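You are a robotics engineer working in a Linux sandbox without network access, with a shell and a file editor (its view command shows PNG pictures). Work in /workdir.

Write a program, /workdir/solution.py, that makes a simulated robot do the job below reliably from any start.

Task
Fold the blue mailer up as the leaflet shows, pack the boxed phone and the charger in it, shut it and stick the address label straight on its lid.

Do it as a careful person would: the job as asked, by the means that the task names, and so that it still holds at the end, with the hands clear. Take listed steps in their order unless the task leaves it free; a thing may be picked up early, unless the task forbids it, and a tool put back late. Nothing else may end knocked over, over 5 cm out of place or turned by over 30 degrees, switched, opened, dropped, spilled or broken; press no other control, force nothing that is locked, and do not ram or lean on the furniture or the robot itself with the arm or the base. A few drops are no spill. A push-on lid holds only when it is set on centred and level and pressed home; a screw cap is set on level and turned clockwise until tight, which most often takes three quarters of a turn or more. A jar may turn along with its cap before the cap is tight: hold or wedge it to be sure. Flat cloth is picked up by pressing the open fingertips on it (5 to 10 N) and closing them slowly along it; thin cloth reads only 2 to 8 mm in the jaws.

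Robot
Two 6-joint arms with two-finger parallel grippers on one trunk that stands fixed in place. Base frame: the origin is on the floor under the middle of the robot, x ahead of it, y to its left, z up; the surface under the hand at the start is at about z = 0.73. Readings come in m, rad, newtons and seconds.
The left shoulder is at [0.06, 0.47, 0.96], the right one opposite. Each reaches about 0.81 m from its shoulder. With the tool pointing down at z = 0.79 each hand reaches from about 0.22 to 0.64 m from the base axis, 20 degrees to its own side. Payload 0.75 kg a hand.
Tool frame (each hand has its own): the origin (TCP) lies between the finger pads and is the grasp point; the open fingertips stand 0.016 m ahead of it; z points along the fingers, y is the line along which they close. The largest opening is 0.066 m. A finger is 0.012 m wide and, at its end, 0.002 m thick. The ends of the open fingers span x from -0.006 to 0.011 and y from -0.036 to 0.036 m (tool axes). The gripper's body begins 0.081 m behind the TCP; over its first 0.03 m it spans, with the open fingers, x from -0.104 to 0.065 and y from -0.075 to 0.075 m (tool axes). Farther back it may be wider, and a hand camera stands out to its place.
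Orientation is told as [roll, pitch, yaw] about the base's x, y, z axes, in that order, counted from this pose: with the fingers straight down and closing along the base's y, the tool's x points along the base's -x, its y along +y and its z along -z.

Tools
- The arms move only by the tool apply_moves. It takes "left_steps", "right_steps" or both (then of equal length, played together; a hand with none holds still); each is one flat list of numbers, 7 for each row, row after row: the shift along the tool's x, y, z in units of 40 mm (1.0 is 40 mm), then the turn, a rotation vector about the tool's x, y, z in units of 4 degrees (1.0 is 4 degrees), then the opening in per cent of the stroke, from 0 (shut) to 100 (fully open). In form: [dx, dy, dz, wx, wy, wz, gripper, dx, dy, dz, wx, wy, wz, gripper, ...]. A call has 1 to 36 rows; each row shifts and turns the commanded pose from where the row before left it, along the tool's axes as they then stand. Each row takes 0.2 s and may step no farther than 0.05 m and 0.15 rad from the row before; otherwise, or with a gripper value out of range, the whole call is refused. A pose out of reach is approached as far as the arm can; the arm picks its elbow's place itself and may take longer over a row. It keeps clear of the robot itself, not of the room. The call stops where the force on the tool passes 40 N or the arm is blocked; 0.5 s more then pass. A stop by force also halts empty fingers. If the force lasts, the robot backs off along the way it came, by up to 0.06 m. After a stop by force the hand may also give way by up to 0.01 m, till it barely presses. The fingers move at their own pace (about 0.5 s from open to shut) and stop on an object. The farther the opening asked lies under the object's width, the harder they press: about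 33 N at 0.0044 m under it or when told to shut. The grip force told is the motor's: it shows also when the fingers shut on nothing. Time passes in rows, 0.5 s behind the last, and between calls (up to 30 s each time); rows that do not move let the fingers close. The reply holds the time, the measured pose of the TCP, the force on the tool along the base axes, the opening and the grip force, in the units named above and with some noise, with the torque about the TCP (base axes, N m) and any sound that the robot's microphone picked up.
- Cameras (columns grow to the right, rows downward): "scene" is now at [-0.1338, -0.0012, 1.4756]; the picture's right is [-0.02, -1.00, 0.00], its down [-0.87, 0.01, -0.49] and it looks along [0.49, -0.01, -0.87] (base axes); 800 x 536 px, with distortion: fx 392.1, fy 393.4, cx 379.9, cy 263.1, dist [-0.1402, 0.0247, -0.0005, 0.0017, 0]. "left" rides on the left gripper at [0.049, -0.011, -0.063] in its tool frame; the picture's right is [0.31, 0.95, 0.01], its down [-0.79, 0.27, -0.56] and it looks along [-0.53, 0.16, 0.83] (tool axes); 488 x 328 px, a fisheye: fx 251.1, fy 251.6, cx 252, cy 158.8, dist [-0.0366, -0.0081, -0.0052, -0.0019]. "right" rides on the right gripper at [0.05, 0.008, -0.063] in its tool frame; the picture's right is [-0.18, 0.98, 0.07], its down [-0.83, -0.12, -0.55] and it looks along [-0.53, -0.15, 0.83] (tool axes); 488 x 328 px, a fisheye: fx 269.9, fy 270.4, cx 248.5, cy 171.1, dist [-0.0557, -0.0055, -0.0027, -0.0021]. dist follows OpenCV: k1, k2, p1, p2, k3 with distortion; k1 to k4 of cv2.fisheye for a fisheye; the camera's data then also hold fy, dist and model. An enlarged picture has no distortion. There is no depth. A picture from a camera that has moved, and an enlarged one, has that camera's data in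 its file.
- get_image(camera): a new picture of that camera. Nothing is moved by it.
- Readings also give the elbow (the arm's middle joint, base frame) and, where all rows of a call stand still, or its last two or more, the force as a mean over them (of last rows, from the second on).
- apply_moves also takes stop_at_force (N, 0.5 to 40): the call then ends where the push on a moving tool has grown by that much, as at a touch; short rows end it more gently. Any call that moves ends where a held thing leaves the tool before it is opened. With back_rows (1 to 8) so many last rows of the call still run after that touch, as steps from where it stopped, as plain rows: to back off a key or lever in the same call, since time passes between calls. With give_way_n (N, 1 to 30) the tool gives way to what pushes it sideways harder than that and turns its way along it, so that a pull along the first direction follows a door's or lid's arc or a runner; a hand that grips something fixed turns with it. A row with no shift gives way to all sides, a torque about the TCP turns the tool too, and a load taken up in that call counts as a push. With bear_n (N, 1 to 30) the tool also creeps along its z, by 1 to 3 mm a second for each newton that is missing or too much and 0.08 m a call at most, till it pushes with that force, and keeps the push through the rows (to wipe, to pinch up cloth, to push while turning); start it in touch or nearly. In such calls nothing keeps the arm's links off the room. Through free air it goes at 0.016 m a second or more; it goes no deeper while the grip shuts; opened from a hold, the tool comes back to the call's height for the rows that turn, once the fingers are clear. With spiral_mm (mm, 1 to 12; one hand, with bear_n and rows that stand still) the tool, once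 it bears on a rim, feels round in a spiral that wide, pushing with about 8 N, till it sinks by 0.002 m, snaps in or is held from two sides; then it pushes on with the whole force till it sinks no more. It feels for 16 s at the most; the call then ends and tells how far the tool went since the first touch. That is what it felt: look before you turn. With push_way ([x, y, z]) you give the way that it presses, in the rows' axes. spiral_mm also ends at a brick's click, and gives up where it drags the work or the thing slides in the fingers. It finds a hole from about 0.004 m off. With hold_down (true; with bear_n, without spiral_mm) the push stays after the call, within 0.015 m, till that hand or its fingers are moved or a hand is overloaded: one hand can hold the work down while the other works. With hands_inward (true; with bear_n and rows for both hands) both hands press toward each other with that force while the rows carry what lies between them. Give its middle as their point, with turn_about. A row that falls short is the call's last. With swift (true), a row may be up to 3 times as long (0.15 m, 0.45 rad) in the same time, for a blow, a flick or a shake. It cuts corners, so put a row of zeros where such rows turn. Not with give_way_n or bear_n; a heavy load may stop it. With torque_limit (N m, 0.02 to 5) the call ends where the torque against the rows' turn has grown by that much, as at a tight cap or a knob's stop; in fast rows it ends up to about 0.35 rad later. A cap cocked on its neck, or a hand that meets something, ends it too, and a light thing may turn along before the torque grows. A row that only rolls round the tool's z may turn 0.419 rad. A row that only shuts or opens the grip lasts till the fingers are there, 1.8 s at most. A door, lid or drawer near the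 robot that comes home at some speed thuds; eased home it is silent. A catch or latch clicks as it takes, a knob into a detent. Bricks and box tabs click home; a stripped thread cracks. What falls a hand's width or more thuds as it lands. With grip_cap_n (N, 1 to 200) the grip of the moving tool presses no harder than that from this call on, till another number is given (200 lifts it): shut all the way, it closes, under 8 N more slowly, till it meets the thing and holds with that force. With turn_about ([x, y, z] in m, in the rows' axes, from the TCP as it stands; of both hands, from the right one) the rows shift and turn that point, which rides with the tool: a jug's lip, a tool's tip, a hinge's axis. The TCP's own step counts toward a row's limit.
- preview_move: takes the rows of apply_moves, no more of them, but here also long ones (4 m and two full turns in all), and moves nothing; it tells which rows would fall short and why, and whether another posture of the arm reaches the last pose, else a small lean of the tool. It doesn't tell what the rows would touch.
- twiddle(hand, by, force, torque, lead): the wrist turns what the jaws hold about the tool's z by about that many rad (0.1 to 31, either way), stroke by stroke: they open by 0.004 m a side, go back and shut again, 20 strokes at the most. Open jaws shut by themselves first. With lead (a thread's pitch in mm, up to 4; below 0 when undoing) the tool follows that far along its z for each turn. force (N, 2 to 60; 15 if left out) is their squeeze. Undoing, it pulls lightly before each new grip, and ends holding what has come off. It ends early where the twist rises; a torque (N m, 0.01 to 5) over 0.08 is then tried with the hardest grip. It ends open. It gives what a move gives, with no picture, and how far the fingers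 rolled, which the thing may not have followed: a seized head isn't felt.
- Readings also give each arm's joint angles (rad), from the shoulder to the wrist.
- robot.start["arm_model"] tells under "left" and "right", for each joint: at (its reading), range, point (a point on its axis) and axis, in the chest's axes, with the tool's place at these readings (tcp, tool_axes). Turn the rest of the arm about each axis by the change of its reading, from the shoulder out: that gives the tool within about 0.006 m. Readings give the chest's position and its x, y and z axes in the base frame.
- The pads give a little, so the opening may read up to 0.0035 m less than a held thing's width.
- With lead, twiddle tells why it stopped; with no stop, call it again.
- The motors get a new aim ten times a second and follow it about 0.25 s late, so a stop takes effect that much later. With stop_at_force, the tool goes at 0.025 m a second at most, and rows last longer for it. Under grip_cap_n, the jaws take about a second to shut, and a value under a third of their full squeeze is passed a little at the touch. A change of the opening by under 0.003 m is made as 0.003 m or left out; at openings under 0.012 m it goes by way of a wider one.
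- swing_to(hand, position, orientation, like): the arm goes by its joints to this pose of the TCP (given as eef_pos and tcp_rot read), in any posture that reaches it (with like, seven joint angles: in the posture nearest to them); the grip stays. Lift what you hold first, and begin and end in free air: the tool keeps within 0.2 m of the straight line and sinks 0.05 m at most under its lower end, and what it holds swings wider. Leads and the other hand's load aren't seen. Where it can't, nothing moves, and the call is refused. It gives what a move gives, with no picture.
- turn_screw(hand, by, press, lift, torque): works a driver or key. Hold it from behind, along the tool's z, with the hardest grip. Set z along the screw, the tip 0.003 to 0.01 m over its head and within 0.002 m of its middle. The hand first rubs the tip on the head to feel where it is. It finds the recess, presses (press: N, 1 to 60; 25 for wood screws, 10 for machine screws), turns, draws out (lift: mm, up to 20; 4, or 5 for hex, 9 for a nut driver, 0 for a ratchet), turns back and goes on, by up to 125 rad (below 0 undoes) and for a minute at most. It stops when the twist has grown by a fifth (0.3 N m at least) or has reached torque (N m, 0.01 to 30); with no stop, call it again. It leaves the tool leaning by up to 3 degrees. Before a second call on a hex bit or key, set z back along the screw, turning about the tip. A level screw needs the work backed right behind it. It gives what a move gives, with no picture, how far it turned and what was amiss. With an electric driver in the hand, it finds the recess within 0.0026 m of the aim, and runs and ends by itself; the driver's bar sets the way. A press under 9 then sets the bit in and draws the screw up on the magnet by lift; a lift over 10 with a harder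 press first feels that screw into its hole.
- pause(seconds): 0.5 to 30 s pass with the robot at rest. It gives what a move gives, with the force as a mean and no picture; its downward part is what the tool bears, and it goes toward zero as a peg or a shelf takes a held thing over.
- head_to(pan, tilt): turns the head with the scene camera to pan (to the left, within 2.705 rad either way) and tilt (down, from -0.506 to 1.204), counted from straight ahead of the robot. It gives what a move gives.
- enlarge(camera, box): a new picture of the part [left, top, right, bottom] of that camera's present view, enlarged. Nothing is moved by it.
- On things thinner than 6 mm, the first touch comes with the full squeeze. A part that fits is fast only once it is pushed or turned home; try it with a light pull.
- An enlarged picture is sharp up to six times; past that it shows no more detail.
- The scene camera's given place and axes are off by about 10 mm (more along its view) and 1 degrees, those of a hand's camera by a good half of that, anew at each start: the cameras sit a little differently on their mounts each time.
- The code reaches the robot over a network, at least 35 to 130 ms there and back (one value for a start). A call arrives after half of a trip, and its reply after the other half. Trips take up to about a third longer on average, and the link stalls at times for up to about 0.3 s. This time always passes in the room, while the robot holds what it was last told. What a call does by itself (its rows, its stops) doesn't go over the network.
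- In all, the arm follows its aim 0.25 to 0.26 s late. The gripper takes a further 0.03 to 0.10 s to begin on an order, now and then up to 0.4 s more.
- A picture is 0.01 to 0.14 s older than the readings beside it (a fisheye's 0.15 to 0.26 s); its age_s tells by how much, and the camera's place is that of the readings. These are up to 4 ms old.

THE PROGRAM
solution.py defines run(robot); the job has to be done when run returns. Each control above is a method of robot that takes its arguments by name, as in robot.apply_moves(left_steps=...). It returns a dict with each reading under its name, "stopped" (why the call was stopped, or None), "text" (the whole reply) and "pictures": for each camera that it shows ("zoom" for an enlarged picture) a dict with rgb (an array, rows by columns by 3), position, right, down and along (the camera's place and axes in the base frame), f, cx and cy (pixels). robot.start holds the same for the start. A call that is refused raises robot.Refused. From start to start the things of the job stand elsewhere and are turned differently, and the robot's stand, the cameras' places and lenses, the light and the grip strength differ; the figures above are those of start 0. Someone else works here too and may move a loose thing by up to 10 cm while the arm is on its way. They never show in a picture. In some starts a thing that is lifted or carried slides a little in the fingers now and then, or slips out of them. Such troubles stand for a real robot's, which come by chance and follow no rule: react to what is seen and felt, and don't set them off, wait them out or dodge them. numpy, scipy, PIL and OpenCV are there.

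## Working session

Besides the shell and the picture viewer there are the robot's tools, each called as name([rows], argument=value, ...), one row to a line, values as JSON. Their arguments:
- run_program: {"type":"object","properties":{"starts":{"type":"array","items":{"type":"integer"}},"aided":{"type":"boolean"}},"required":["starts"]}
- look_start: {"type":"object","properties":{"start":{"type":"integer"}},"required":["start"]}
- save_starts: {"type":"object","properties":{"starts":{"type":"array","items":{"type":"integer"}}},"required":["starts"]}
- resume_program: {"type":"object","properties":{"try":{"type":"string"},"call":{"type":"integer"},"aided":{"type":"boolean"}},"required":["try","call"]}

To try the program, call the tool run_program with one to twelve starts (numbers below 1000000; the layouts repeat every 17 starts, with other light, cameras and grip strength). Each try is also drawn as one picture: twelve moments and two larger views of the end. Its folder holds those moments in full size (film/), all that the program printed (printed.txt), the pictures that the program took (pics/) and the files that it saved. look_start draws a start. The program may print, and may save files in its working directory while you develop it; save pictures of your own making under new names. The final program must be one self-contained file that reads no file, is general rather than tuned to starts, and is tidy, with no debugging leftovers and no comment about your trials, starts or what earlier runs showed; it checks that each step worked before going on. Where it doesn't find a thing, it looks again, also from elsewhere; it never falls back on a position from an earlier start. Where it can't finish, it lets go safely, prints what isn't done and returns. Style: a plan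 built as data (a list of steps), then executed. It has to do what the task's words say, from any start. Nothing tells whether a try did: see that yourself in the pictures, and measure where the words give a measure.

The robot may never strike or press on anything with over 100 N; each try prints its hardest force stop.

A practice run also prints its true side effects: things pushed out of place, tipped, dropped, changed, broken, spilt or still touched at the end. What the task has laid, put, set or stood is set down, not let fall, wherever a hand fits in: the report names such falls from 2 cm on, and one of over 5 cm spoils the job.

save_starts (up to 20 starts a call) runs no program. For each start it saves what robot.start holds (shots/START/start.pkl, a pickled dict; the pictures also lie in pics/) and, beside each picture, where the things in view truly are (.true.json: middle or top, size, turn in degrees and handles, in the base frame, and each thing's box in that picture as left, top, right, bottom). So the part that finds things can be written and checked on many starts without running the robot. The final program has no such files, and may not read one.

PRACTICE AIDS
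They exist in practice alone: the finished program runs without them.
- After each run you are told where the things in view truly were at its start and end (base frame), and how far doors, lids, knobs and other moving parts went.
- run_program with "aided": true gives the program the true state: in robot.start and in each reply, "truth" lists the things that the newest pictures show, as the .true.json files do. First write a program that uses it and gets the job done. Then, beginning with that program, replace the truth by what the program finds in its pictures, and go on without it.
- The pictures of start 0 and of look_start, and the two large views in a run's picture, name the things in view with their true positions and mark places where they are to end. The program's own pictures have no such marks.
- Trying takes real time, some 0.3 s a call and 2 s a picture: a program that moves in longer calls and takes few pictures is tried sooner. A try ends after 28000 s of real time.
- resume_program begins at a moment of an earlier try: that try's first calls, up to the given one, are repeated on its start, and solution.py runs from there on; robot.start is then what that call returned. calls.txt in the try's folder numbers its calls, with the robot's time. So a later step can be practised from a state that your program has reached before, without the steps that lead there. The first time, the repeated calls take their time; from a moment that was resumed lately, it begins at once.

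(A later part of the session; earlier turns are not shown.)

```bash
cd /workdir && cat src/c_cam.py src/d_blank.py src/e_panels.py src/g_things.py
```

```text
# The cameras

class View:
    """One picture with its lens; T is the camera's pose (right, down, along)."""

    def __init__(self, picture):
        self.rgb = np.asarray(picture["rgb"], np.float32)
        axes = np.column_stack([picture[k] for k in ("right", "down", "along")])
        self.T = pose(Rotation.from_matrix(axes).as_matrix(), picture["position"])
        self.f = np.array([picture["f"], picture.get("fy") or picture["f"]], float)
        self.c = np.array([picture["cx"], picture["cy"]], float)
        self.fisheye = picture.get("model") == "fisheye"
        self.k = np.zeros(5) if picture.get("dist") is None else np.asarray(picture["dist"], float)
        self.size = np.array(self.rgb.shape[1::-1])

    def project(self, points, T=None):
        P = apply(inv(self.T if T is None else T), points)
        k = self.k
        if self.fisheye:
            r = np.hypot(P[..., 0], P[..., 1]) + 1e-12
            t = np.minimum(np.arctan2(r, P[..., 2]), 1.3)
            scale = t * (1 + t ** 2 * (k[0] + t ** 2 * (k[1] + t ** 2 * (k[2] + t ** 2 * k[3])))) / r
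            return P[..., :2] * (scale * np.where(t < 1.3, 1, 3))[..., None] * self.f + self.c
        x, y = np.moveaxis(P[..., :2] / np.maximum(P[..., 2:], 1e-3), -1, 0)
        r2 = np.minimum(x * x + y * y, 2.5)
        g = 1 + r2 * (k[0] + r2 * (k[1] + r2 * k[4]))
        return np.stack([x * g + 2 * k[2] * x * y + k[3] * (r2 + 2 * x * x),
                         y * g + 2 * k[3] * x * y + k[2] * (r2 + 2 * y * y)], -1) * self.f + self.c

    def rays(self, pixels):
        """Unit rays in the camera's own axes."""
        K = np.array([[self.f[0], 0, self.c[0]], [0, self.f[1], self.c[1]], [0, 0, 1]])
        pixels = np.asarray(pixels, float).reshape(-1, 1, 2)
        if self.fisheye:
            flat = cv2.fisheye.undistortPoints(pixels, K, self.k)
        else:
            flat = cv2.undistortPointsIter(pixels, K, self.k, None, None, (cv2.TERM_CRITERIA_COUNT, 20, 0))
        rays = np.column_stack([flat[:, 0], np.ones(len(flat))])
        return rays / np.linalg.norm(rays, axis=1, keepdims=True)

    def on_plane(self, pixels, z, T=None):
        T = self.T if T is None else T
        rays = self.rays(pixels) @ T[:3, :3].T
        return T[:3, 3] + rays * ((z - T[2, 3]) / np.minimum(rays[:, 2:], -0.02))

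    def inside(self, pixels, margin=3):
        return ((pixels >= margin) & (pixels <= self.size - 1 - margin)).all(-1)


def sample(image, pixels):
    pixels = np.asarray(pixels, np.float32)
    return cv2.remap(image, pixels[..., 0], pixels[..., 1], cv2.INTER_LINEAR, borderMode=cv2.BORDER_REPLICATE)


def blueness(rgb):
    return np.minimum(rgb[..., 2] - 0.5 * (rgb[..., 0] + rgb[..., 1]), 3.0 * (rgb[..., 2] - rgb[..., 1]))


def blue_mask(rgb):
    rgb = cv2.GaussianBlur(rgb, (0, 0), 1.0)
    return blueness(rgb) > 0.24 * rgb[..., 2] + 6


# The flat blank, which also serves to calibrate the arms and cameras

CARD = 0.003
HALF_OUTLINE = np.array([
    (-99, 0), (-100.5, 5.5), (-104.5, 9.5), (-110, 11), (-110, 90), (-108.3, 90), (-106.8, 112.3), (-92.1, 136.8),
    (-58, 136.8), (-54.7, 133), (-54.7, 91), (-53, 91), (-53, 152.3), (-49.2, 152.3), (-49, 159), (-45.9, 215.1),
    (-11, 215.1), (11, 215.1), (45.9, 215.1), (49, 159), (49.2, 152.3), (53, 152.3), (53, 91), (54.7, 91), (54.7, 133),
    (58, 136.8), (92.1, 136.8), (106.8, 112.3), (108.3, 90), (110, 90), (110, 82.5), (111.5, 82.5), (115.3, 94.6),
    (121.4, 105.4), (131.2, 115.3), (142.5, 124.3), (155.5, 131.8), (185.5, 131.8), (203.2, 82.9), (209.5, 82.9),
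    (209.5, 77.7), (241.5, 77.7), (249.6, 75.5), (256.4, 70.6), (261, 63.5), (262.6, 56), (262.6, 0)]) / 1000
OUTLINE = np.vstack([HALF_OUTLINE, HALF_OUTLINE[-2:0:-1] * [1, -1]])


def outline_samples():
    points, along = [], []
    for a, b in zip(OUTLINE, np.roll(OUTLINE, -1, 0)):
        length, (x, y) = np.linalg.norm(b - a), np.abs(a + b) / 2
        if length < 0.006 or x < 0.002 or (0.052 < x < 0.056 and y < 0.125):
            continue
        n = max(1, int((length - 0.003) / 0.004))
        for s in 0.0015 + (np.arange(n) + 0.5) / n * (length - 0.003):
            points.append([*a + (b - a) * s / length, CARD])
            along.append([*(b - a) / length, 0])
    return np.array(points), np.array(along), np.cross(EZ, along)


RIM, RIM_ALONG, RIM_OUT = outline_samples()


def outline_distance_map():
    filled = cv2.fillPoly(np.zeros((1000, 1000), np.uint8), [np.round(OUTLINE * 1000 + 500).astype(np.int32)], 1)
    filled = cv2.morphologyEx(filled, cv2.MORPH_CLOSE, np.ones((3, 3), np.uint8))
    return (ndimage.distance_transform_edt(1 - filled) - ndimage.distance_transform_edt(filled)) / 1000


OUTLINE_DISTANCE = outline_distance_map()


def find_blank(view, z):
    """Rough pose of the flat blank from the blue in a picture, and the share of it that was seen."""
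    cell, half = 0.004, 75
    xs, ys = np.arange(-0.25, 1.05, cell), np.arange(-0.8, 0.8, cell)
    pixels = view.project(np.stack([*np.meshgrid(xs, ys), np.full((len(ys), len(xs)), z)], -1))
    blue = sample(blue_mask(view.rgb).astype(np.float32), pixels) * view.inside(pixels)
    best = (-1, None)
    for yaw in np.radians(np.arange(-180, 180, 3)):
        corners = np.round(OUTLINE @ rot_z(yaw)[:2, :2].T / cell + half).astype(np.int32)
        shape = cv2.fillPoly(np.zeros((2 * half + 1,) * 2, np.float32), [corners], 1)
        scores = cv2.matchTemplate(blue, 2 * shape - cv2.dilate(shape, np.ones((9, 9))), cv2.TM_CCORR) / shape.sum()
        _, score, _, (i, j) = cv2.minMaxLoc(scores)
        if score > best[0]:
            best = (score, flat_pose(xs[i + half], ys[j + half], z, yaw))
    return best[1], best[0]


def rim_edges(view, T, reach):
    """Where the blank's rim really shows near where a camera at T (in the blank's frame) should see it."""
    at = view.project(RIM, T)
    tangent = view.project(RIM + 1e-4 * RIM_ALONG, T) - at
    normal = tangent[:, ::-1] * [-1, 1] / (np.linalg.norm(tangent, axis=1, keepdims=True) + 1e-12)
    normal *= np.sign((normal * (view.project(RIM + 1e-4 * RIM_OUT, T) - at)).sum(1, keepdims=True))
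    steps = np.arange(-reach - 4, reach + 4.01, 0.5)
    colours = sample(view.rgb, at[:, None] + steps[:, None] * normal[:, None])
    blue = blueness(colours)
    fall = -ndimage.gaussian_filter1d(blue, 2, axis=1, order=1)
    i, k = np.arange(len(at)), fall[:, 8:-8].argmax(1) + 8
    a, b, c = fall[i, k - 1], fall[i, k], fall[i, k + 1]
    shift = steps[k] + 0.5 * np.clip(0.5 * (a - c) / (a - 2 * b + c - 1e-9), -1, 1)
    good = (view.inside(at, 8) & (blue[i, k - 6] > 0.2 * colours[i, k - 6, 2] + 6) & (b >= np.maximum(a, c))
            & (blue[i, k + 7] < 0.5 * blue[i, k - 6]) & (colours[i, k + 8, 0] > 1.3 * colours[i, k - 6, 0] + 10))
    return RIM[good], (at + normal * shift[:, None])[good], normal[good]


def edge_errors(view, T, edges):
    points, pixels, normals = edges
    return ((view.project(points, T) - pixels) * normals).sum(1)


def match_blank(view, blank):
    """The blank's rim as this picture shows it, or None if it doesn't show enough of it."""
    T = inv(blank) @ view.T
    mask = cv2.morphologyEx(blue_mask(view.rgb).astype(np.uint8), cv2.MORPH_CLOSE, np.ones((3, 3), np.uint8))
    contours = [c[:, 0] for c in cv2.findContours(mask, cv2.RETR_EXTERNAL, cv2.CHAIN_APPROX_NONE)[0]
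                if cv2.contourArea(c) > 1500]
    if not contours:
        return None
    pixels = np.vstack(contours)[::3]
    beside = cv2.dilate(view.rgb[..., 0], np.ones((9, 9), np.uint8))[pixels[:, 1], pixels[:, 0]]
    pixels = pixels[view.inside(pixels) & (beside > 1.4 * np.median(view.rgb[..., 0][mask > 0]) + 15)]
    if len(pixels) < 40:
        return None
    rays = view.rays(pixels)
    scale = [0.01] * 3 + [0.05] * 3

    def off_outline(x):
        C = T @ twist(x)
        way = rays @ C[:3, :3].T
        far = (CARD - C[2, 3]) / np.minimum(way[:, 2], -0.05)
        hits = (C[:3, 3] + way * far[:, None]) * 1000 + 500
        off = ndimage.map_coordinates(OUTLINE_DISTANCE, [hits[:, 1], hits[:, 0]], order=1, mode="nearest")
        return np.concatenate([off / far * view.f[0] * np.sqrt(np.abs(way[:, 2])), x[:3] / 0.003, x[3:] / 0.02])

    x = np.zeros(6)
    for tolerance in (25, 10, 3, 1):
        x = least_squares(off_outline, x, loss="cauchy", f_scale=tolerance, x_scale=scale, max_nfev=25).x
    T = T @ twist(x)
    for reach in (5, 3, 2):
        edges = rim_edges(view, T, reach)
        if len(edges[0]) < 40:
            return None
        fit = least_squares(lambda x: edge_errors(view, T @ twist(x), edges), np.zeros(6), loss="cauchy",
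                            f_scale=0.6, x_scale=scale, max_nfev=25)
        T = T @ twist(fit.x)
    good = np.abs(fit.fun) < 1.2
    return tuple(part[good] for part in edges) if good.mean() > 0.75 else None


def calibrate(body, sightings, blank):
    """Fit the encoders' offsets, the cameras' seats and the blank's pose to all pictures of the blank."""
    spread = np.concatenate([np.radians([0.7, 0.5, 0.6, 2.5, 1.5, 1.5]), [0.005] * 3, np.radians([0.5] * 3)] * 2
                            + [[0.008] * 3, np.radians([0.8] * 3)])

    def take(x):
        for i, hand in enumerate(HANDS):
            body.arms[hand].offsets, body.arms[hand].mount = x[12 * i:12 * i + 6], x[12 * i + 6:12 * i + 12]
        body.head_error = x[24:30]
        return flat_pose(*x[30:])

    def errors(x):
        back = inv(take(x))
        return np.concatenate([edge_errors(view, back @ body.camera_pose(view), edges) / 2
                               for view, edges in sightings] + [x[:30] / spread])

    now = np.concatenate([part for arm in body.arms.values() for part in (arm.offsets, arm.mount)]
                         + [body.head_error, blank[:3, 3], [yaw_of(blank)]])
    fit = least_squares(errors, now, x_scale=0.01, max_nfev=15)
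    return take(fit.x), 2 * np.median(np.abs(fit.fun[:-30]))


# The mailer as panels on creases

def both_halves(*half):
    return [*half, *((x, -y) for x, y in half[::-1])]


def panel_table():
    """Each panel's parent, a point and the direction of its crease, and its corners, all in the flat blank."""
    table = {
        "floor": (None, (0, 0), EX, both_halves((-51.5, 93.4), (51.5, 93.4))),
        "front": ("floor", (-51.5, 0), EY, both_halves((-99, 0), (-102.2, 7.8), (-110, 11), (-110, 90), (-51.5, 90))[1:]),
        "back": ("floor", (51.5, 0), -EY, both_halves((51.5, 90), (110, 90))),
        "lid": ("back", (110.4, 0), -EY, both_halves((110.4, 82.5), (209.5, 82.5))),
        "flap": ("lid", (209.5, 0), -EY, both_halves((209.5, 77.7), (241.5, 77.7), (249.6, 75.5), (256.4, 70.6),
                                                     (261, 63.5), (262.6, 56)))}
    ear = [(54.7, 90), (54.7, 133), (58, 136.8), (92.1, 136.8), (106.8, 112.3), (108.3, 90)]
    for side, s in SIDE.items():
        for name, parent, y, corners in (
                ("front ear", "front", 90, [(-x, y) for x, y in ear[::-1]]), ("back ear", "back", 90, ear),
                ("outer", "floor", 93.4, [(-53, 93.4), (-53, 152.3), (53, 152.3), (53, 93.4)]),
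                ("top", side + " outer", 152.3, [(-49.2, 152.3), (-49, 159), (49, 159), (49.2, 152.3)]),
                ("inner", side + " top", 159, [(-49, 159), (-45.9, 215.1), (45.9, 215.1), (49, 159)]),
                ("wing", "lid", 82, [(111.5, 82), (115.3, 94.6), (121.4, 105.4), (131.2, 115.3), (142.5, 124.3),
                                     (155.5, 131.8), (185.5, 131.8), (203.5, 82)])):
            table[f"{side} {name}"] = (parent, (0, s * y), s * EX, [(x, s * y) for x, y in corners][::int(s)])
    return {name: (parent, mm(*pivot, 1.5), axis, mm(*corners)) for name, (parent, pivot, axis, corners) in table.items()}


PANELS = panel_table()


def crease_angle(name, angles):
    """The angle given for an inner wall is that of its whole roll, which it shares with the wall's top."""
    side, _, part = name.partition(" ")
    if part not in ("top", "inner"):
        return angles.get(name, 0)
    roll = angles.get(side + " inner", 0)
    return min(0.75 * roll, 90) if part == "top" else max(0.25 * roll, roll - 90)


def panel_pose(name, angles):
    """Carries points of the flat blank to where they are with the creases at these angles (degrees)."""
    parent, pivot, axis, _ = PANELS[name]
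    if parent is None:
        return np.eye(4)
    R = rotv(axis * np.radians(crease_angle(name, angles)))
    return panel_pose(parent, angles) @ pose(R, pivot - R @ pivot)


def slab(name, angles):
    """The corners of a panel's outer and inner face."""
    corners = PANELS[name][3]
    return apply(panel_pose(name, angles), [np.column_stack([corners, [z] * len(corners)]) for z in (0, CARD)])


def spot(panel, angles, point):
    """Where a point of the flat blank lies now (mm), and the normal of its panel's inner face."""
    T = panel_pose(panel, angles)
    return 1000 * apply(T, mm(*point)), T[:3, 2]


FINGER = np.array([(2 + x * (6 + 0.36 * up), y * (2 + 0.33 * up), -up)
                   for up in range(0, 61, 2) for x in (-1, 0, 1) for y in (0, 1)])


def touching(panel, angles, place, axes, fingers=(-1, 1)):
    """As spot, for a fingertip over a place on a panel's outer face when the finger just touches that face."""
    points = np.vstack([FINGER * [1, f, 1] for f in fingers]) @ axes.T @ panel_pose(panel, angles)[:3, :3] + [*place, 0]
    corners = np.float32(1000 * PANELS[panel][3])
    depth = max([z for x, y, z in points if cv2.pointPolygonTest(corners, (x, y), False) > 0], default=0)
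    return spot(panel, angles, (*place, -depth))


# The phone, the charger and the label's feeder

PHONE, CHARGER, LABEL = "boxed phone", "charger", "address label"
FEEDER_HEIGHT = 0.0755


class Block(namedtuple("Block", "T size")):
    """An upright cuboid; T is the pose of the middle of its top, with x along its length."""

    def clearance(self, points):
        inside = apply(inv(self.T), points)
        return np.maximum((np.abs(inside[..., :2]) - self.size[:2] / 2).max(-1), inside[..., 2])

    def points(self):
        return apply(self.T, wireframe(cuboid((-500, 500), (-500, 500), (-1000, 0)) * self.size))


def feeder_of(label):
    return Block(label.T @ pose(p=mm(45, 0, 0)), mm(118, 120, 75))


PLATFORM = Block(pose(p=(-0.31, 0, 0.833)), np.array([1.0, 2.0, 0.1]))
BACKDROP = Block(pose(p=(1.1, 0, 1.1)), np.array([1.0, 2.0, 0.4]))
```

```bash
cd /workdir && sed -n 1,330p src/h_job.py
```

```text
# The job

MIRROR = np.diag([1.0, -1.0, 1.0, 1.0])
LID_TOP = 60.5
NEAREST = 0.285


class Hands:
    """Simple moves at the mailer. They are written for the left hand and mirrored for the right one."""

    def __init__(self, body):
        self.body = body
        self.box = None
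        self.angles = {name: 0.0 for name in PANELS}
        self.things = {}
        self.grips = {}
        self.spins = {hand: 150 for hand in HANDS}

    def at(self, hand, tip, axes, opening=0, finger=0, force=(0, 0, 0), on=np.eye(4), frame=None):
        """An aim for one fingertip (finger is 1 or -1), or for the middle between the two."""
        frame = self.box if frame is None else frame
        point = mm(2, finger * opening / 2, 16)
        T, force = on @ pose(axes, mm(*tip) - axes @ point), np.array(force, float)
        if hand == "right":
            T, point, force = MIRROR @ T @ MIRROR, point * [1, -1, 1], force * [1, -1, 1]
        return Aim(frame @ T, frame[:3, :3] @ force, point, opening / 1000)

    def play(self, paths, step=30, **options):
        self.body.move(paths, step=step / 1000, **options)

    def go(self, hand, *aims, **options):
        self.play({hand: aims}, **options)

    def wait(self, seconds):
        self.body.call("pause", seconds=seconds)

    def gripped(self, hand, what, low=1, high=4):
        width = 1000 * self.body.reply[hand + "_grip_width"]
        if not low <= width <= high:
            raise Trouble(f"the {hand} hand has no hold on the {what}")
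        return width

    def let_go(self, hand, way=(0, 0, 60)):
        T = self.body.arms[hand].goal.T
        self.go(hand, Aim(T), Aim(pose(p=self.box[:3, :3] @ (mm(*way) * [1, SIDE[hand], 1])) @ T), step=20)

    def release(self, hand, opening=20):
        """Unload the hand, open it and draw it back along its fingers."""
        T = self.body.arms[hand].goal.T
        self.grips.pop(hand, None)
        self.go(hand, Aim(T), Aim(T, opening=opening / 1000), rest=2, step=5, grip_cap_n=200)
        self.go(hand, Aim(T @ pose(p=mm(0, 0, -70))), step=20)

    def rest_aim(self, hand):
        return self.at(hand, (-20, 215, 135), lean(80, 15, np.clip(self.spins[hand], 35, 225)), 20)

    def park(self, **spins):
        """Bring the named hands to rest beside the mailer, then give them these spins."""
        for hand in spins.keys() & self.grips.keys():
            self.release(hand)
        paths = {hand: [self.rest_aim(hand)] for hand in spins}
        self.spins.update(spins)
        paths = {hand: path + [self.rest_aim(hand)] for hand, path in paths.items()
                 if not np.allclose(self.rest_aim(hand).T, self.body.arms[hand].goal.T, atol=0.03)}
        if paths:
            self.play(paths)
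        for hand in spins:
            if self.body.arms[hand].adrift:
                self.body.swing(hand, self.rest_aim(hand).T)

    def park_free_hands(self):
        self.park(**{hand: self.spins[hand] for hand in HANDS if hand not in self.grips})

    def hold_down(self, hand, x, y, axes, force=20, opening=0):
        def tips(z, force=0):
            return self.at(hand, (x, y, z), axes, opening, force=(0, 0, -force))

        self.go(hand, tips(75), tips(9))
        self.go(hand, tips(3), tips(2, force), step=4)

    def hold_front(self, hand):
        def jaws(z, opening, force=0):
            return self.at(hand, (-52, 45 + 0.33 * z, z), lean(90, 18, 270), opening, force=(0, 0, -force))

        self.park(**{hand: 240})
        self.go(hand, jaws(85, 40), jaws(22, 26), step=20)
        self.go(hand, jaws(22, 8), jaws(22, 0), jaws(22, 0), jaws(22, 0), jaws(22, 0, 14), step=5)
        self.grips[hand] = "front"
        self.gripped(hand, "front wall")

    def on_side(self, hand, z, opening=0, force=0, roll=0):
        return self.at(hand, (-5 - 0.16 * z, 90, z), tilted(-12.5, roll, 180), opening, force=(0, 0, -force))

    def hold_side(self, hand):
        """Hold the mailer by its finished side wall, else by the two ears."""
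        if self.grips.get(hand) == "side":
            return
        if self.angles[hand + " inner"] > 170:
            self.park(**{hand: 180})
            self.go(hand, self.on_side(hand, 85, 30), self.on_side(hand, 20, 26), step=20)
            self.go(hand, *[self.on_side(hand, 20)] * 4, self.on_side(hand, 20, 0, 10))
            self.gripped(hand, "side wall", 6, 11)
        else:
            self.clamp_ears(hand)
        self.grips[hand] = "side"

    def on_ears(self, hand, z, opening, force=0):
        return self.at(hand, (11 - 0.1 * z, 89.5, z), tilted(-26, 0, 0), opening, force=(0, 0, -force))

    def clamp_ears(self, hand):
        """Stand on the floor astride the ears, and shut on them while the other hand keeps the back wall upright."""
        other, lid = OTHER[hand], self.angles["lid"]
        self.park(left=0, right=0)
        self.go(hand, self.on_ears(hand, 85, 40), self.on_ears(hand, 10, 40), step=20)
        self.go(hand, self.on_ears(hand, 4, 40, 12), step=4)
        self.pinch_wing(other, 35)
        self.go(other, *[self.on_wing(other, -lid / 4.5, back, lid + 2, 35) for back in span(self.angles["back"], 88, 12)],
                step=8)
        self.angles.update(back=88)
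        self.go(hand, *[self.on_ears(hand, 8, opening) for opening in (40, 20, 8, 8, 8)], self.on_ears(hand, 4, 8, 12), step=4)
        self.go(hand, self.on_ears(hand, 4, 0, 12), rest=3)
        self.gripped(hand, "ears")

    def on_wing(self, hand, wing, back, lid, rise=0):
        return self.at(hand, (176, 110, 1.5), turn(EZ, -rise) @ lean(90, 90, 0),
                       on=panel_pose("left wing", {"left wing": wing, "back": back, "lid": lid}))

    def pinch_wing(self, hand, rise=0):
        """Take the lid's wing from the side; near the table the hand comes from above to keep its rail clear."""
        back, lid, wing = self.angles["back"], self.angles["lid"], self.angles[hand + " wing"]
        slope = np.interp(back + lid, [15, 36, 60, 75], [40, 25, 10, 0])
        place = spot("left wing", {"back": back, "lid": lid, "left wing": wing}, (176, 108, 1.5))[0]
        axes = panel_pose("left wing", {"back": back, "lid": lid, "left wing": slope})[:3, :3]
        axes = axes @ turn(EZ, -rise) @ lean(90, 90, 0)
        self.go(hand, self.at(hand, (90, 200, 125), lean(65, 25, 15), 44), self.at(hand, place - 55 * axes[:, 2], axes, 44))
        self.go(hand, self.at(hand, place, axes, 44), step=15)
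        self.go(hand, self.on_wing(hand, slope, back, lid, rise), rest=3, step=3)
        self.grips[hand] = "wing"
        self.gripped(hand, "wing")

    def on_flap(self, hand, lid, flap, opening=0, off=0, force=0):
        return self.at(hand, (242.5 + 0.14 * off, 57 + off, 1.5), turn(EZ, -8) @ lean(90, 90, 0), opening,
                       force=(0, 0, -force), on=panel_pose("flap", {"back": 90, "lid": lid, "flap": flap}))

    def hold_flap(self, hand):
        if self.grips.get(hand) == "flap":
            return
        now = self.angles["lid"], self.angles["flap"]
        opening = 18 if self.angles[hand + " wing"] > 45 else 36
        self.park(**{hand: 240 - 0.8 * now[1]})
        self.go(hand, self.at(hand, (30, 185, 180), lean(75, 50, self.spins[hand]), opening),
                self.on_flap(hand, *now, opening, 55), self.on_flap(hand, *now, opening), step=20)
        self.go(hand, self.on_flap(hand, *now), rest=3)
        self.grips[hand] = "flap"
        self.gripped(hand, "tuck flap")

    def bend(self, hand, lid, flap, force=0):
        """With the tuck flap in the hand, bring the lid and the flap to these angles."""
        now = np.array([self.angles["lid"], self.angles["flap"]])
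        way = np.linspace(now, (lid, flap), 2 + int(np.abs(now - (lid, flap)).max() / 20))
        self.angles.update(lid=lid, flap=flap)
        self.go(hand, *[self.on_flap(hand, *angles, force=force) for angles in way[1:]], step=12)

    def move_mailer(self, goal):
        """Carry the mailer along the table by a wall, or drag it by its two flat sides."""
        def tips(hand, z, force=0):
            x, back = (40, 12) if self.angles["back"] < 15 else (20, 0)
            return self.at(hand, (x, 123, z), tilted(back, 6, 90), force=(0, 0, -force))

        def moved(hand, push):
            aim = self.body.arms[hand].goal
            T = goal @ inv(self.box) @ aim.T
            force = push * (0.75 * unit(T[:3, 3] - aim.T[:3, 3]) - EZ)
            return [Aim(aim.T, force, aim.at), Aim(T, force, aim.at), Aim(T, aim.force, aim.at)]

        if self.angles["right inner"] > 170:
            self.park(left=self.spins["left"])
            self.hold_side("right")
            self.go("right", *moved("right", 0), step=8)
            self.box = goal
        elif self.angles["front"] > 70:
            self.park(right=self.spins["right"])
            self.hold_front("left")
            self.go("left", *moved("left", 0), step=8)
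            self.box = goal
            self.release("left", 24)
        else:
            self.park(left=90, right=90)
            self.play({hand: [tips(hand, 80), tips(hand, 9)] for hand in HANDS})
            self.play({hand: [tips(hand, 3), tips(hand, 2, 10)] for hand in HANDS}, step=4)
            self.play({hand: moved(hand, 10) for hand in HANDS}, step=8)
            self.box = goal
            self.play({hand: [tips(hand, 3), tips(hand, 80)] for hand in HANDS}, step=20)


class Folder(Hands):
    """The folds. Card springs back by about half, so each one is bent well past square and held there."""

    # For each angle of an ear: the hand's lean backward and outward, its spin and its opening.
    EAR_HAND = {"back": np.array([(0, -2, 26, 265, 62), (20, -4, 26, 262, 57), (40, -5, 24, 255, 50),
                                  (60, -7, 20, 250, 38), (80, -14, 13, 246, 22), (100, -17, 8, 240, 8),
                                  (120, -21, 3, 238, 0), (140, -25, 2, 236, 0), (160, -29, 2, 238, 0)]),
                "front": np.array([(0, -3, 12, 240, 0), (90, -11, 10, 240, 0), (160, -3, 12, 240, 0)])}

    def prise(self, edge, azimuth, sway, spin, top, gap):
        """Pin the card behind a crease with one finger, and tip the panel's edge up with the other."""
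        out = turn(EZ, azimuth)[:, 0]
        crease, pin, axes = np.cross(out, EZ), np.array([*edge, 0.0]) - (66 - gap) * out, lean(azimuth + 90, sway, spin)
        inner = -np.sign(axes[:, 1] @ out)

        def jaws(angle, z, force=0, width=66, opening=None):
            aim = self.at("left", pin + z * EZ, turn(crease, angle) @ axes, width, inner, (0, 0, -force))
            aim.opening = (width if opening is None else opening) / 1000
            return aim

        self.go("left", jaws(-3, 70), jaws(-3, 11))
        self.go("left", jaws(-3, 4), jaws(-3, 2, 14), step=4)
        self.go("left", *[jaws(angle, 2, 14, 57, 54) for angle in (-3, -3, *span(-3, 1, 0.3))], grip={"left": 0.054},
                grip_cap_n=9)
        self.go("left", *[jaws(angle, 2, 14, 58, 0) for angle in (1, top)], grip={"left": 0}, step=5, grip_cap_n=13)
        width = self.gripped("left", "card's edge", 42, 64)
        self.go("left", jaws(top, 3, 0, width), grip={"left": width / 1000}, step=5)
        self.go("left", jaws(top, 10), jaws(top, 20), grip={"left": STROKE}, step=10, grip_cap_n=200)
        self.go("left", jaws(0, 70))

    def prise_wing(self):
        self.park(left=0, right=240)
        self.go("left", self.at("left", (120, 140, 100), lean(180, 15, 0), 66))
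        self.prise((166, 131.8), 90, 30, 0, 25, 5)

    def prise_front(self):
        self.park(left=240, right=240)
        self.prise((-110, 40), 180, -10, 270, 34, 3.5)

    def raise_back(self):
        """Scoop up the lifted wing and swing the lid and the back wall up by it."""
        def scoop(y, z, opening=36):
            return self.at("left", (176, y, z), lean(90, 45, 0), opening, -1)

        self.park(left=0, right=240)
        self.hold_down("right", -10, 55, lean(90, 15, 250))
        if self.angles["back"] > 12:
            self.pinch_wing("left")
        else:
            self.go("left", scoop(150, 60), scoop(142, 9))
            self.go("left", scoop(136, 3), scoop(120, 3), step=8)
            self.go("left", scoop(104, 16, 30), self.on_wing("left", 40, 0, 0), step=6, rest=3)
            self.gripped("left", "wing")
        self.swing_back(75, 6)
        self.let_go("right", (-20, 30, 60))
        self.park(right=240)
        self.swing_back(116, 6)
        self.wait(4)
        self.swing_back(58, 0)
        self.release("left", 40)

    def swing_back(self, back, lid):
        way = span(self.angles["back"], back, 15)[1:]
        wings = np.interp(way, [15, 30, 45, 75, 90, 142], [40, 35, 20, 0, 0, -18])
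        self.angles.update({"back": back, "left wing": wings[-1]})
        self.go("left", *[self.on_wing("left", wing, angle, lid) for wing, angle in zip(wings, way)], step=12)

    def fold_front(self):
        def finger(angle, push=1):
            axes = turn(EY, -3) @ lean(90, np.interp(angle, [30, 100], [10, 25]), 270)
            place, normal = spot("front", {"front": angle}, (-110 if angle < 90 and push else -95, 42, 0))
            force = 8 * normal
            if angle < 90 and push:
                place, force = place - 15 * EZ, 6 * normal + [3 * normal[2], 0, -2 * normal[0] * normal[2]]
            return self.at("left", place, axes, np.interp(angle, [35, 95], [66, 30]) if push else 30, 1, push * force)

        start = self.angles["front"]
        x, y, z = spot("front", self.angles, (-110, 42, 0))[0]
        upright = turn(EY, -3) @ lean(90, 10, 270)
        self.park(left=240, right=240)
        self.hold_down("right", 32, 12, lean(90, 30, 270), 20, 28)
        self.go("left", self.at("left", (x - 6, y, z + 50), upright, 66, 1),
                self.at("left", (x - 6, y, z + 12), upright, 66, 1))
        self.go("left", self.at("left", (x - 5, y, max(3, z - 15)), upright, 66, 1), step=10)
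        self.angles["front"] = 140
        self.go("left", *map(finger, span(max(20, start), 144, 14)), step=6)
        self.wait(14)
        self.angles["front"] = 85
        self.go("left", *[finger(angle, 0) for angle in (125, 105, 85, 75)], step=10)
        self.let_go("left", (0, 30, 60))
        self.let_go("right", (0, 35, 70))

    def fold_back(self):
        self.park(left=0, right=240)
        self.hold_down("right", -22, 55, lean(90, 15, 250))
        self.pinch_wing("left")
        self.swing_back(83, 6)
        self.let_go("right", (-10, 30, 80))
        self.park(right=240)
        self.swing_back(146, 8)
        self.wait(18)
        self.swing_back(86, 2)
        self.release("left", 40)

    def fold_ear(self, hand, wall, peak):
        def finger(angle, force=3, off=0, up=0):
            *attitude, opening = (np.interp(angle, table[:, 0], column) for column in table.T[1:])
            axes = tilted(*attitude)
            outer = np.sign(axes[0, 1])
            place, normal = touching(ear, {wall: self.angles[wall], ear: angle},
                                     (88 if wall == "back" else -88, np.interp(angle, [20, 60], [127, 124])),
                                     axes, [outer] if opening > 1 else [-1, 1])
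            return self.at(hand, place - off * normal - up * axes[:, 2], axes, opening, outer, force * normal)

        ear, table, start = f"left {wall} ear", self.EAR_HAND[wall], self.angles[f"{hand} {wall} ear"]
        self.go(hand, finger(start, 0, 10, 50), finger(start, 0, 10), step=20)
        self.go(hand, *map(finger, span(start + 15, peak, 20)), step=8)
        self.wait(5)
        self.angles[f"{hand} {wall} ear"] = 90
        self.go(hand, finger(145, 0), finger(120, 0), finger(98, 0), finger(98, 0, 8, 45), step=12)
        self.park(**{hand: 240})

    def fold_back_ear(self, hand):
        """The other hand stands on the floor, and its rail props the lid."""
        def prop(z, force=0, axes=tilted(-13, 10, 262)):
            return self.at(other, (-3 - 0.1 * z, 48 + 0.28 * z, z), axes, force=(0, 0, -force))

        other = OTHER[hand]
        self.park(left=240, right=240)
        self.go(other, self.at(other, (-30, 100, 100), tilted(-13, 10, 262)), prop(80), prop(9), step=20)
        self.go(other, prop(3), prop(2, 20), step=4)
        self.angles["back"] = 63
        self.go(other, prop(2, 20, tilted(9, 16, 280)), step=6)
```

```bash
cd /workdir && sed -n 331,620p src/h_job.py
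```

```text
        self.fold_ear(hand, "back", 170)
        self.go(other, prop(2, 20), prop(3), prop(80), step=15)

    def fold_front_ear(self, hand):
        self.park(**{hand: 240})
        self.hold_front(OTHER[hand])
        self.angles["front"] = 90
        self.fold_ear(hand, "front", 164)
        self.release(OTHER[hand])

    def crease_side(self, hand):
        """Hold the outer wall down and tip the mailer over it."""
        def tipped(angle, force):
            R = turn(EX, -SIDE[hand] * angle)
            T = self.box @ pose(R, crease - R @ crease) @ inv(self.box) @ hold.T
            return Aim(T, (0, 0, -force), apply(inv(T) @ self.box, crease))

        other, crease = OTHER[hand], mm(0, 93.4 * SIDE[hand], 0)
        self.hold_side(other)
        hold = self.body.arms[other].goal
        self.park(**{hand: 180})
        self.hold_down(hand, -20, 145, tilted(-4, 14, 180), 14)
        self.go(other, tipped(0, 0), tipped(17, 4), tipped(34, 4), step=12, rest=20)
        self.go(other, tipped(17, 0), tipped(6, 0), step=12)
        self.let_go(hand, (0, 20, 70))
        self.go(other, tipped(0, 0), hold, step=12)

    def raise_side(self, hand):
        """Scoop up the side's lifted edge with the lower of the open fingers."""
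        def scoop(angle, reach, up=0):
            place = spot("left outer", {"left outer": angle}, (-20, 215.1 - reach, 0))[0]
            return self.at(hand, place + up * EZ, lean(86, np.interp(angle, [10, 60], [42, 28]), 180), 66, 1)

        self.hold_side(OTHER[hand])
        self.park(**{hand: 180})
        self.go(hand, scoop(0, -10, 70), scoop(0, -8, 14))
        self.go(hand, scoop(0, -3, 4), scoop(2, 12), step=5)
        self.angles[hand + " outer"] = 29
        self.go(hand, *[scoop(angle, 16) for angle in span(15, 88, 15)], step=10, rest=8)
        self.go(hand, scoop(65, 16), scoop(48, 14), scoop(32, 10), scoop(30, -14), scoop(30, -14, 45), step=12)

    def roll_side(self, hand):
        """Push the outer wall upright, roll the inner wall over the ears and work its tab into the slot."""
        def pushing(outer, force=2, off=0, up=0):
            axes = lean(86, np.interp(outer + roll, [50, 85], [42, 22]), 180)
            place, _ = touching("left inner", {"left outer": outer, "left inner": roll}, (-20, 171), axes)
            return self.at(hand, place + off * EY - up * axes[:, 2], axes, 0, -1, (0, -force, 0))

        def rolling(angle):
            place, normal = spot("left inner", {"left outer": 90, "left inner": angle},
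                                 (angle / 15 - 20, np.interp(angle, [25, 50, 100, 150], [177, 181, 183, 199]), 0))
            back, out = (np.interp(angle, [30, 65, 90, 130], keys) for keys in ([1, 1, -2, -12], [22, 22, 18, 0]))
            reach = (np.interp(angle, [30, 75, 95], [112, 103, 96]) - place[1]) / np.cos(np.radians(out))
            return self.at(hand, place + np.interp(angle, [20, 90], [2, 0]) * EY, tilted(back, out, 180), reach, -1,
                           4 * normal - [0, 2, 2 * (angle > 100)])

        self.hold_side(OTHER[hand])
        self.park(**{hand: 180})
        outer, roll = self.angles[hand + " outer"], self.angles[hand + " inner"]
        self.go(hand, pushing(outer, 0, 16, 70), pushing(outer, 0, 14), step=20)
        self.angles.update({hand + " outer": 90, hand + " inner": 180})
        self.go(hand, *map(pushing, span(outer, 85, 12)), *map(rolling, span(roll + 25, 175, 13)), step=6)
        self.go(hand, self.on_side(hand, 20, 24), self.on_side(hand, 11, 24, 3), step=3)
        clicks = self.body.clicks
        self.go(hand, self.on_side(hand, 12), step=3, rest=4)
        self.gripped(hand, "rolled wall", 6, 12)
        for _ in range(3):
            caught = self.body.clicks > clicks
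            self.go(hand, *[self.on_side(hand, 16, 0, 20, roll) for roll in (-10, -10, -10, 0)], step=3)
            state(self)
            if caught:
                break
        self.release(hand, 24)

    def open_lid_wide(self):
        """Bend the lid back, out of the way of the side walls and of the things that go in."""
        self.clamp_ears("right")
        self.go("right", self.on_ears("right", 4, 0, 19))
        way = span(self.angles["lid"], -70, 15)[1:]
        self.angles.update(back=80, lid=-35)
        self.go("left", *[self.on_wing("left", -lid / 4.5, 88, lid, 35) for lid in way], step=12)
        self.wait(4)
        self.go("left", *[self.on_wing("left", -lid / 4.5, 88, lid, 35) for lid in (-52, -35)], step=12)
        self.release("left", 40)
        self.release("right")

    def fold_flap(self):
        self.hold_flap("left")
        self.bend("left", 0, self.angles["flap"], 6)
        self.bend("left", 0, 138, 6)
        self.wait(8)
        self.bend("left", 0, 75, 6)

    def fold_wing(self, hand):
        def finger(angle, force=3, off=0, out=0):
            axes = lean(np.interp(angle, [0, 60, 150], [75, 90, 108]), 72, 180)
            place, normal = touching("left wing", {"back": 90, "left wing": angle}, (165, 122), axes)
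            return self.at(hand, place - off * normal - out * axes[:, 2], axes, force=force * normal)

        start = self.angles[hand + " wing"]
        self.hold_flap(OTHER[hand])
        if hand in self.grips:
            self.release(hand)
        else:
            self.park(**{hand: 180})
        self.bend(OTHER[hand], 0, 75, 6)
        self.go(hand, self.at(hand, (45, 195, 150), lean(75, 72, 180)), finger(start, 0, 14, 50), finger(start, 0, 14))
        self.go(hand, *map(finger, span(start, 155, 20)), step=8)
        self.wait(4)
        self.angles[hand + " wing"], self.spins[hand] = 90, 180
        self.go(hand, finger(135, 0), finger(110, 0), finger(90, 0), finger(90, 0, 0, 40), step=12)

    def on_lid(self, hand, lid, reach, y, axes, force=0, off=0):
        place, normal = spot("lid", {"back": 90, "lid": lid}, (110.4 + reach, y, -off))
        return self.at(hand, place, axes, force=force * normal)

    def shut_lid(self):
        """The right hand leads the lid down while the left one pushes the tuck flap in behind the front wall."""
        def lead(lid, force=3.5, off=1):
            return self.on_lid("right", lid, 50, 4, tilted(20, 54, 175), force, off)

        def tuck(lid, flap, off=0, up=0):
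            axes = tilted(-18, 14, 195)
            place, normal = touching("flap", {"back": 90, "lid": lid, "flap": flap},
                                     (np.interp(lid, [54, 66], [252, 241]), 0), axes)
            return self.at("left", place - off * normal + up * EZ, axes, force=5 * normal * (off == 0))

        if self.angles["lid"] < 40:
            self.hold_flap("left")
            self.park(right=180)
            self.bend("left", 48, 78)
        else:
            self.park(left=180, right=180)
        lid, flap = self.angles["lid"], self.angles["flap"]
        self.go("right", self.at("right", (30, 130, 150), tilted(10, 40, 180)), lead(lid, 0, 40), lead(lid, 0, 9))
        self.go("right", lead(lid), step=3)
        if "left" in self.grips:
            self.release("left", 16)
        self.angles.update(lid=53)
        self.go("right", lead(53), step=3)
        self.go("left", self.at("left", (-70, 120, 120), lean(70, 40, 160)), tuck(53, flap, 14, 10))
        self.go("left", *[tuck(53, angle) for angle in span(flap, 116, 14)], step=4)
        self.angles.update(lid=66, flap=104)
        self.play({"left": [tuck(59, 116), tuck(66, 112)], "right": [lead(59), lead(67)]}, step=3)
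        self.go("left", tuck(66, 100, 3), tuck(66, 100, 16, 25), self.at("left", (-65, 60, 135), tilted(0, 15, 180)), step=20)
        self.angles.update(lid=85, flap=93)
        self.go("right", lead(76), lead(85), step=3)
        self.press_lid()
        self.go("right", lead(85, 0), lead(85, 0, 13), step=3)
        self.let_go("right", (0, 20, 40))
        self.spins.update(left=180)
        self.park(right=180)
        self.wait(10)
        self.leave_lid()

    def press_lid(self):
        self.go("left", *[self.on_lid("left", 90, 80, 45, tilted(0, 15, 180), 0, off) for off in (50, 16)])
        self.go("left", self.on_lid("left", 90, 80, 45, tilted(0, 15, 180), 5), step=3, rest=2)

    def leave_lid(self):
        self.go("left", *[self.on_lid("left", 90, 80, 45, tilted(0, 15, 180), 0, off) for off in (0, 8)], step=2)
        self.let_go("left", (0, 20, 50))


class Packer(Folder):
    """Handles the phone, the charger and the label."""

    LABEL_PLACE = pose(p=mm(1, -16, LID_TOP))

    def reaching(self, place):
        """The left hand's lean at a place on the table: away from the robot close by, toward the shoulder far off."""
        x, y, _ = shoulder("left") - place
        if place[0] < NEAREST:
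            return 0, 12
        return np.degrees(np.arctan2(y, x)), np.degrees(np.arcsin(np.clip((np.hypot(x, y) - 0.56) / 0.215, 0, 0.6)))

    def slide(self, name, goal):
        """Press two fingertips on a thing and slide it over the table."""
        def tips(place, z, force=(0, 0, 0)):
            return self.at("left", (0, 0, z), lean(azimuth, tilt, 100), 24, force=force, frame=pose(p=place))

        for attempt in range(4):
            start = self.things[name].T[:3, 3]
            azimuth, tilt = max(self.reaching(start), self.reaching(goal), key=lambda needed: needed[1])
            self.go("left", tips(start, 90), tips(start, 35), rest=1)
            if self.stays(name, "left"):
                break
        force = 4 * unit(goal - start) - 9 * EZ
        self.go("left", tips(start, 8))
        self.go("left", tips(start, 0), tips(start, 0, -9 * EZ), step=4)
        self.go("left", tips(start, 0, force), tips(goal, 0, force), tips(goal, 0, -9 * EZ), step=8)
        self.go("left", tips(goal, 0), tips(goal, 90), step=20)

    def pick(self, name):
        def jaws(z, opening):
            return self.at("left", (0, 0, z), axes, opening, frame=frame)

        for attempt in range(4):
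            thing = self.things[name]
            frame = pose(p=[*thing.T[:2, 3], self.box[2, 3]])
            self.spins["left"] = (np.degrees(yaw_of(thing.T)) - 60) % 180 + 60
            axes = lean(0, 0, self.spins["left"])
            self.go("left", jaws(110, 66), jaws(55, 66), rest=1)
            if self.stays(name, "left"):
                break
        else:
            raise Trouble(f"the {name} doesn't stay put")
        thing = self.things[name]
        frame = flat_pose(*thing.T[:2, 3], self.box[2, 3], wrap(2 * (yaw_of(thing.T) - np.radians(self.spins["left"]))) / 2)
        self.go("left", jaws(28, 66), jaws(5, 66), step=7)
        self.go("left", jaws(5, 0), grip={"left": 0}, grip_cap_n=20, rest=6)
        width = self.gripped("left", name, 1000 * thing.size[1] - 7, 1000 * thing.size[1] + 4)
        self.grips["left"] = name
        self.go("left", jaws(40, 0), step=10, carrying=True)
        return width

    def pack(self, name, level):
        """Lay a thing lengthwise in the middle of the mailer, on what lies there up to this level."""
        def jaws(x, y, z, opening=0):
            return self.at("left", (x, y, z), lean(0, 0, 90), opening)

        self.park(left=90, right=self.spins["right"])
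        width = self.pick(name)
        self.spins["left"] = 90
        self.go("left", jaws(-15, 205, 45), jaws(-10, 185, 88), jaws(-2, 0, 88), step=20, carrying=True)
        y = -self.slipped(name)
        self.go("left", jaws(-2, y, 88), jaws(-1, y, level + 25), step=15, carrying=True)
        self.go("left", jaws(-1, y, level + 5), step=4, rest=1)
        self.gripped("left", name, width - 3, width + 3)
        self.go("left", jaws(-1, y, level + 5, width + 7), grip={"left": (width + 7) / 1000}, grip_cap_n=200, rest=2)
        self.grips.pop("left", None)
        self.go("left", jaws(-1, y, level + 25, width + 10), step=5)
        self.go("left", jaws(-4, y, 90, width + 10))

    def on_label(self, frame, azimuth, dip, opening=0, off=0, up=0):
        """An aim at the label's near right corner, which overhangs the feeder."""
        return self.at("right", np.array([-30, 19, up]) + off * turn(EZ, azimuth)[:, 0],
                       lean(azimuth, 90 - dip, azimuth + 90), opening, frame=frame)

    def peel(self):
        """Take the label off its feeder, and tell from which direction it is held."""
        def room(way):
            aim = self.on_label(self.things[LABEL].T, *way, 20, 20)
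            return min(0.012, PLATFORM.clearance(apply(aim.T, wireframe(hand_parts("right", 0.02)))).min())

        for attempt in range(4):
            frame, way = self.things[LABEL].T, max([(109, 12), (106, 20), (103, 28), (101, 35), (98, 42)], key=room)
            self.go("right", self.on_label(frame, 100, 40, 20, 30, 60), self.on_label(frame, *way, 20, 25), rest=1)
            if self.stays(LABEL, "scene"):
                break
        else:
            raise Trouble("the label's feeder doesn't stay put")
        frame = self.things[LABEL].T
        self.go("right", self.on_label(frame, *way, 20), step=5, rest=1)
        self.go("right", self.on_label(frame, *way), step=4, rest=4)
        self.grips["right"] = LABEL
        self.go("right", self.on_label(frame, *way, up=40), step=2.5)
        self.go("right", self.on_label(frame, *way, up=70))
        return way[0]

    def on_print(self, y, z, force=0, opening=40):
        return self.at("left", (0, y, z), tilted(0, 12, 90), opening, force=(0, 0, -force), on=self.LABEL_PLACE)

    def lay_label(self):
        """The left hand keeps the lid down while the label's edge lands, then pins that edge."""
        self.park(left=90, right=190)
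        azimuth = self.peel()
        frame = self.box @ self.LABEL_PLACE
        self.go("right", self.on_label(frame, azimuth, 15, up=70), self.on_label(frame, azimuth, 15, up=45), step=20)
        frame = self.straightened(frame)
        self.go("left", self.on_print(55, 60), self.on_print(55, 10))
        self.go("left", self.on_print(55, 0, 5), step=4)
        self.go("right", self.on_label(frame, azimuth, 15, up=40), self.on_label(frame, azimuth, 15, up=12), step=3)
        self.go("left", self.on_print(55, 0), self.on_print(50, 14), self.on_print(18, 14), self.on_print(18, 0),
                self.on_print(18, 0, 5), step=5)
        self.go("right", self.on_label(frame, azimuth, 15, 10, up=12), rest=3)
        self.grips.pop("right", None)
        self.go("right", self.on_label(frame, azimuth, 15, 10, 26, 12), step=2)
        self.go("right", self.on_label(frame, 100, 35, 10, 70, 70))
        self.park(right=190)
        self.go("left", self.on_print(18, 0), self.on_print(18, 15), step=5)
        for y, opening in product((0, -20, 20), (20, 60)):
            self.go("left", *[self.on_print(y, z, force, opening)
                              for z, force in ((14, 0), (0, 0), (0, 6), (0, 6), (0, 6), (0, 0), (14, 0))], step=5)
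        self.let_go("left")
```

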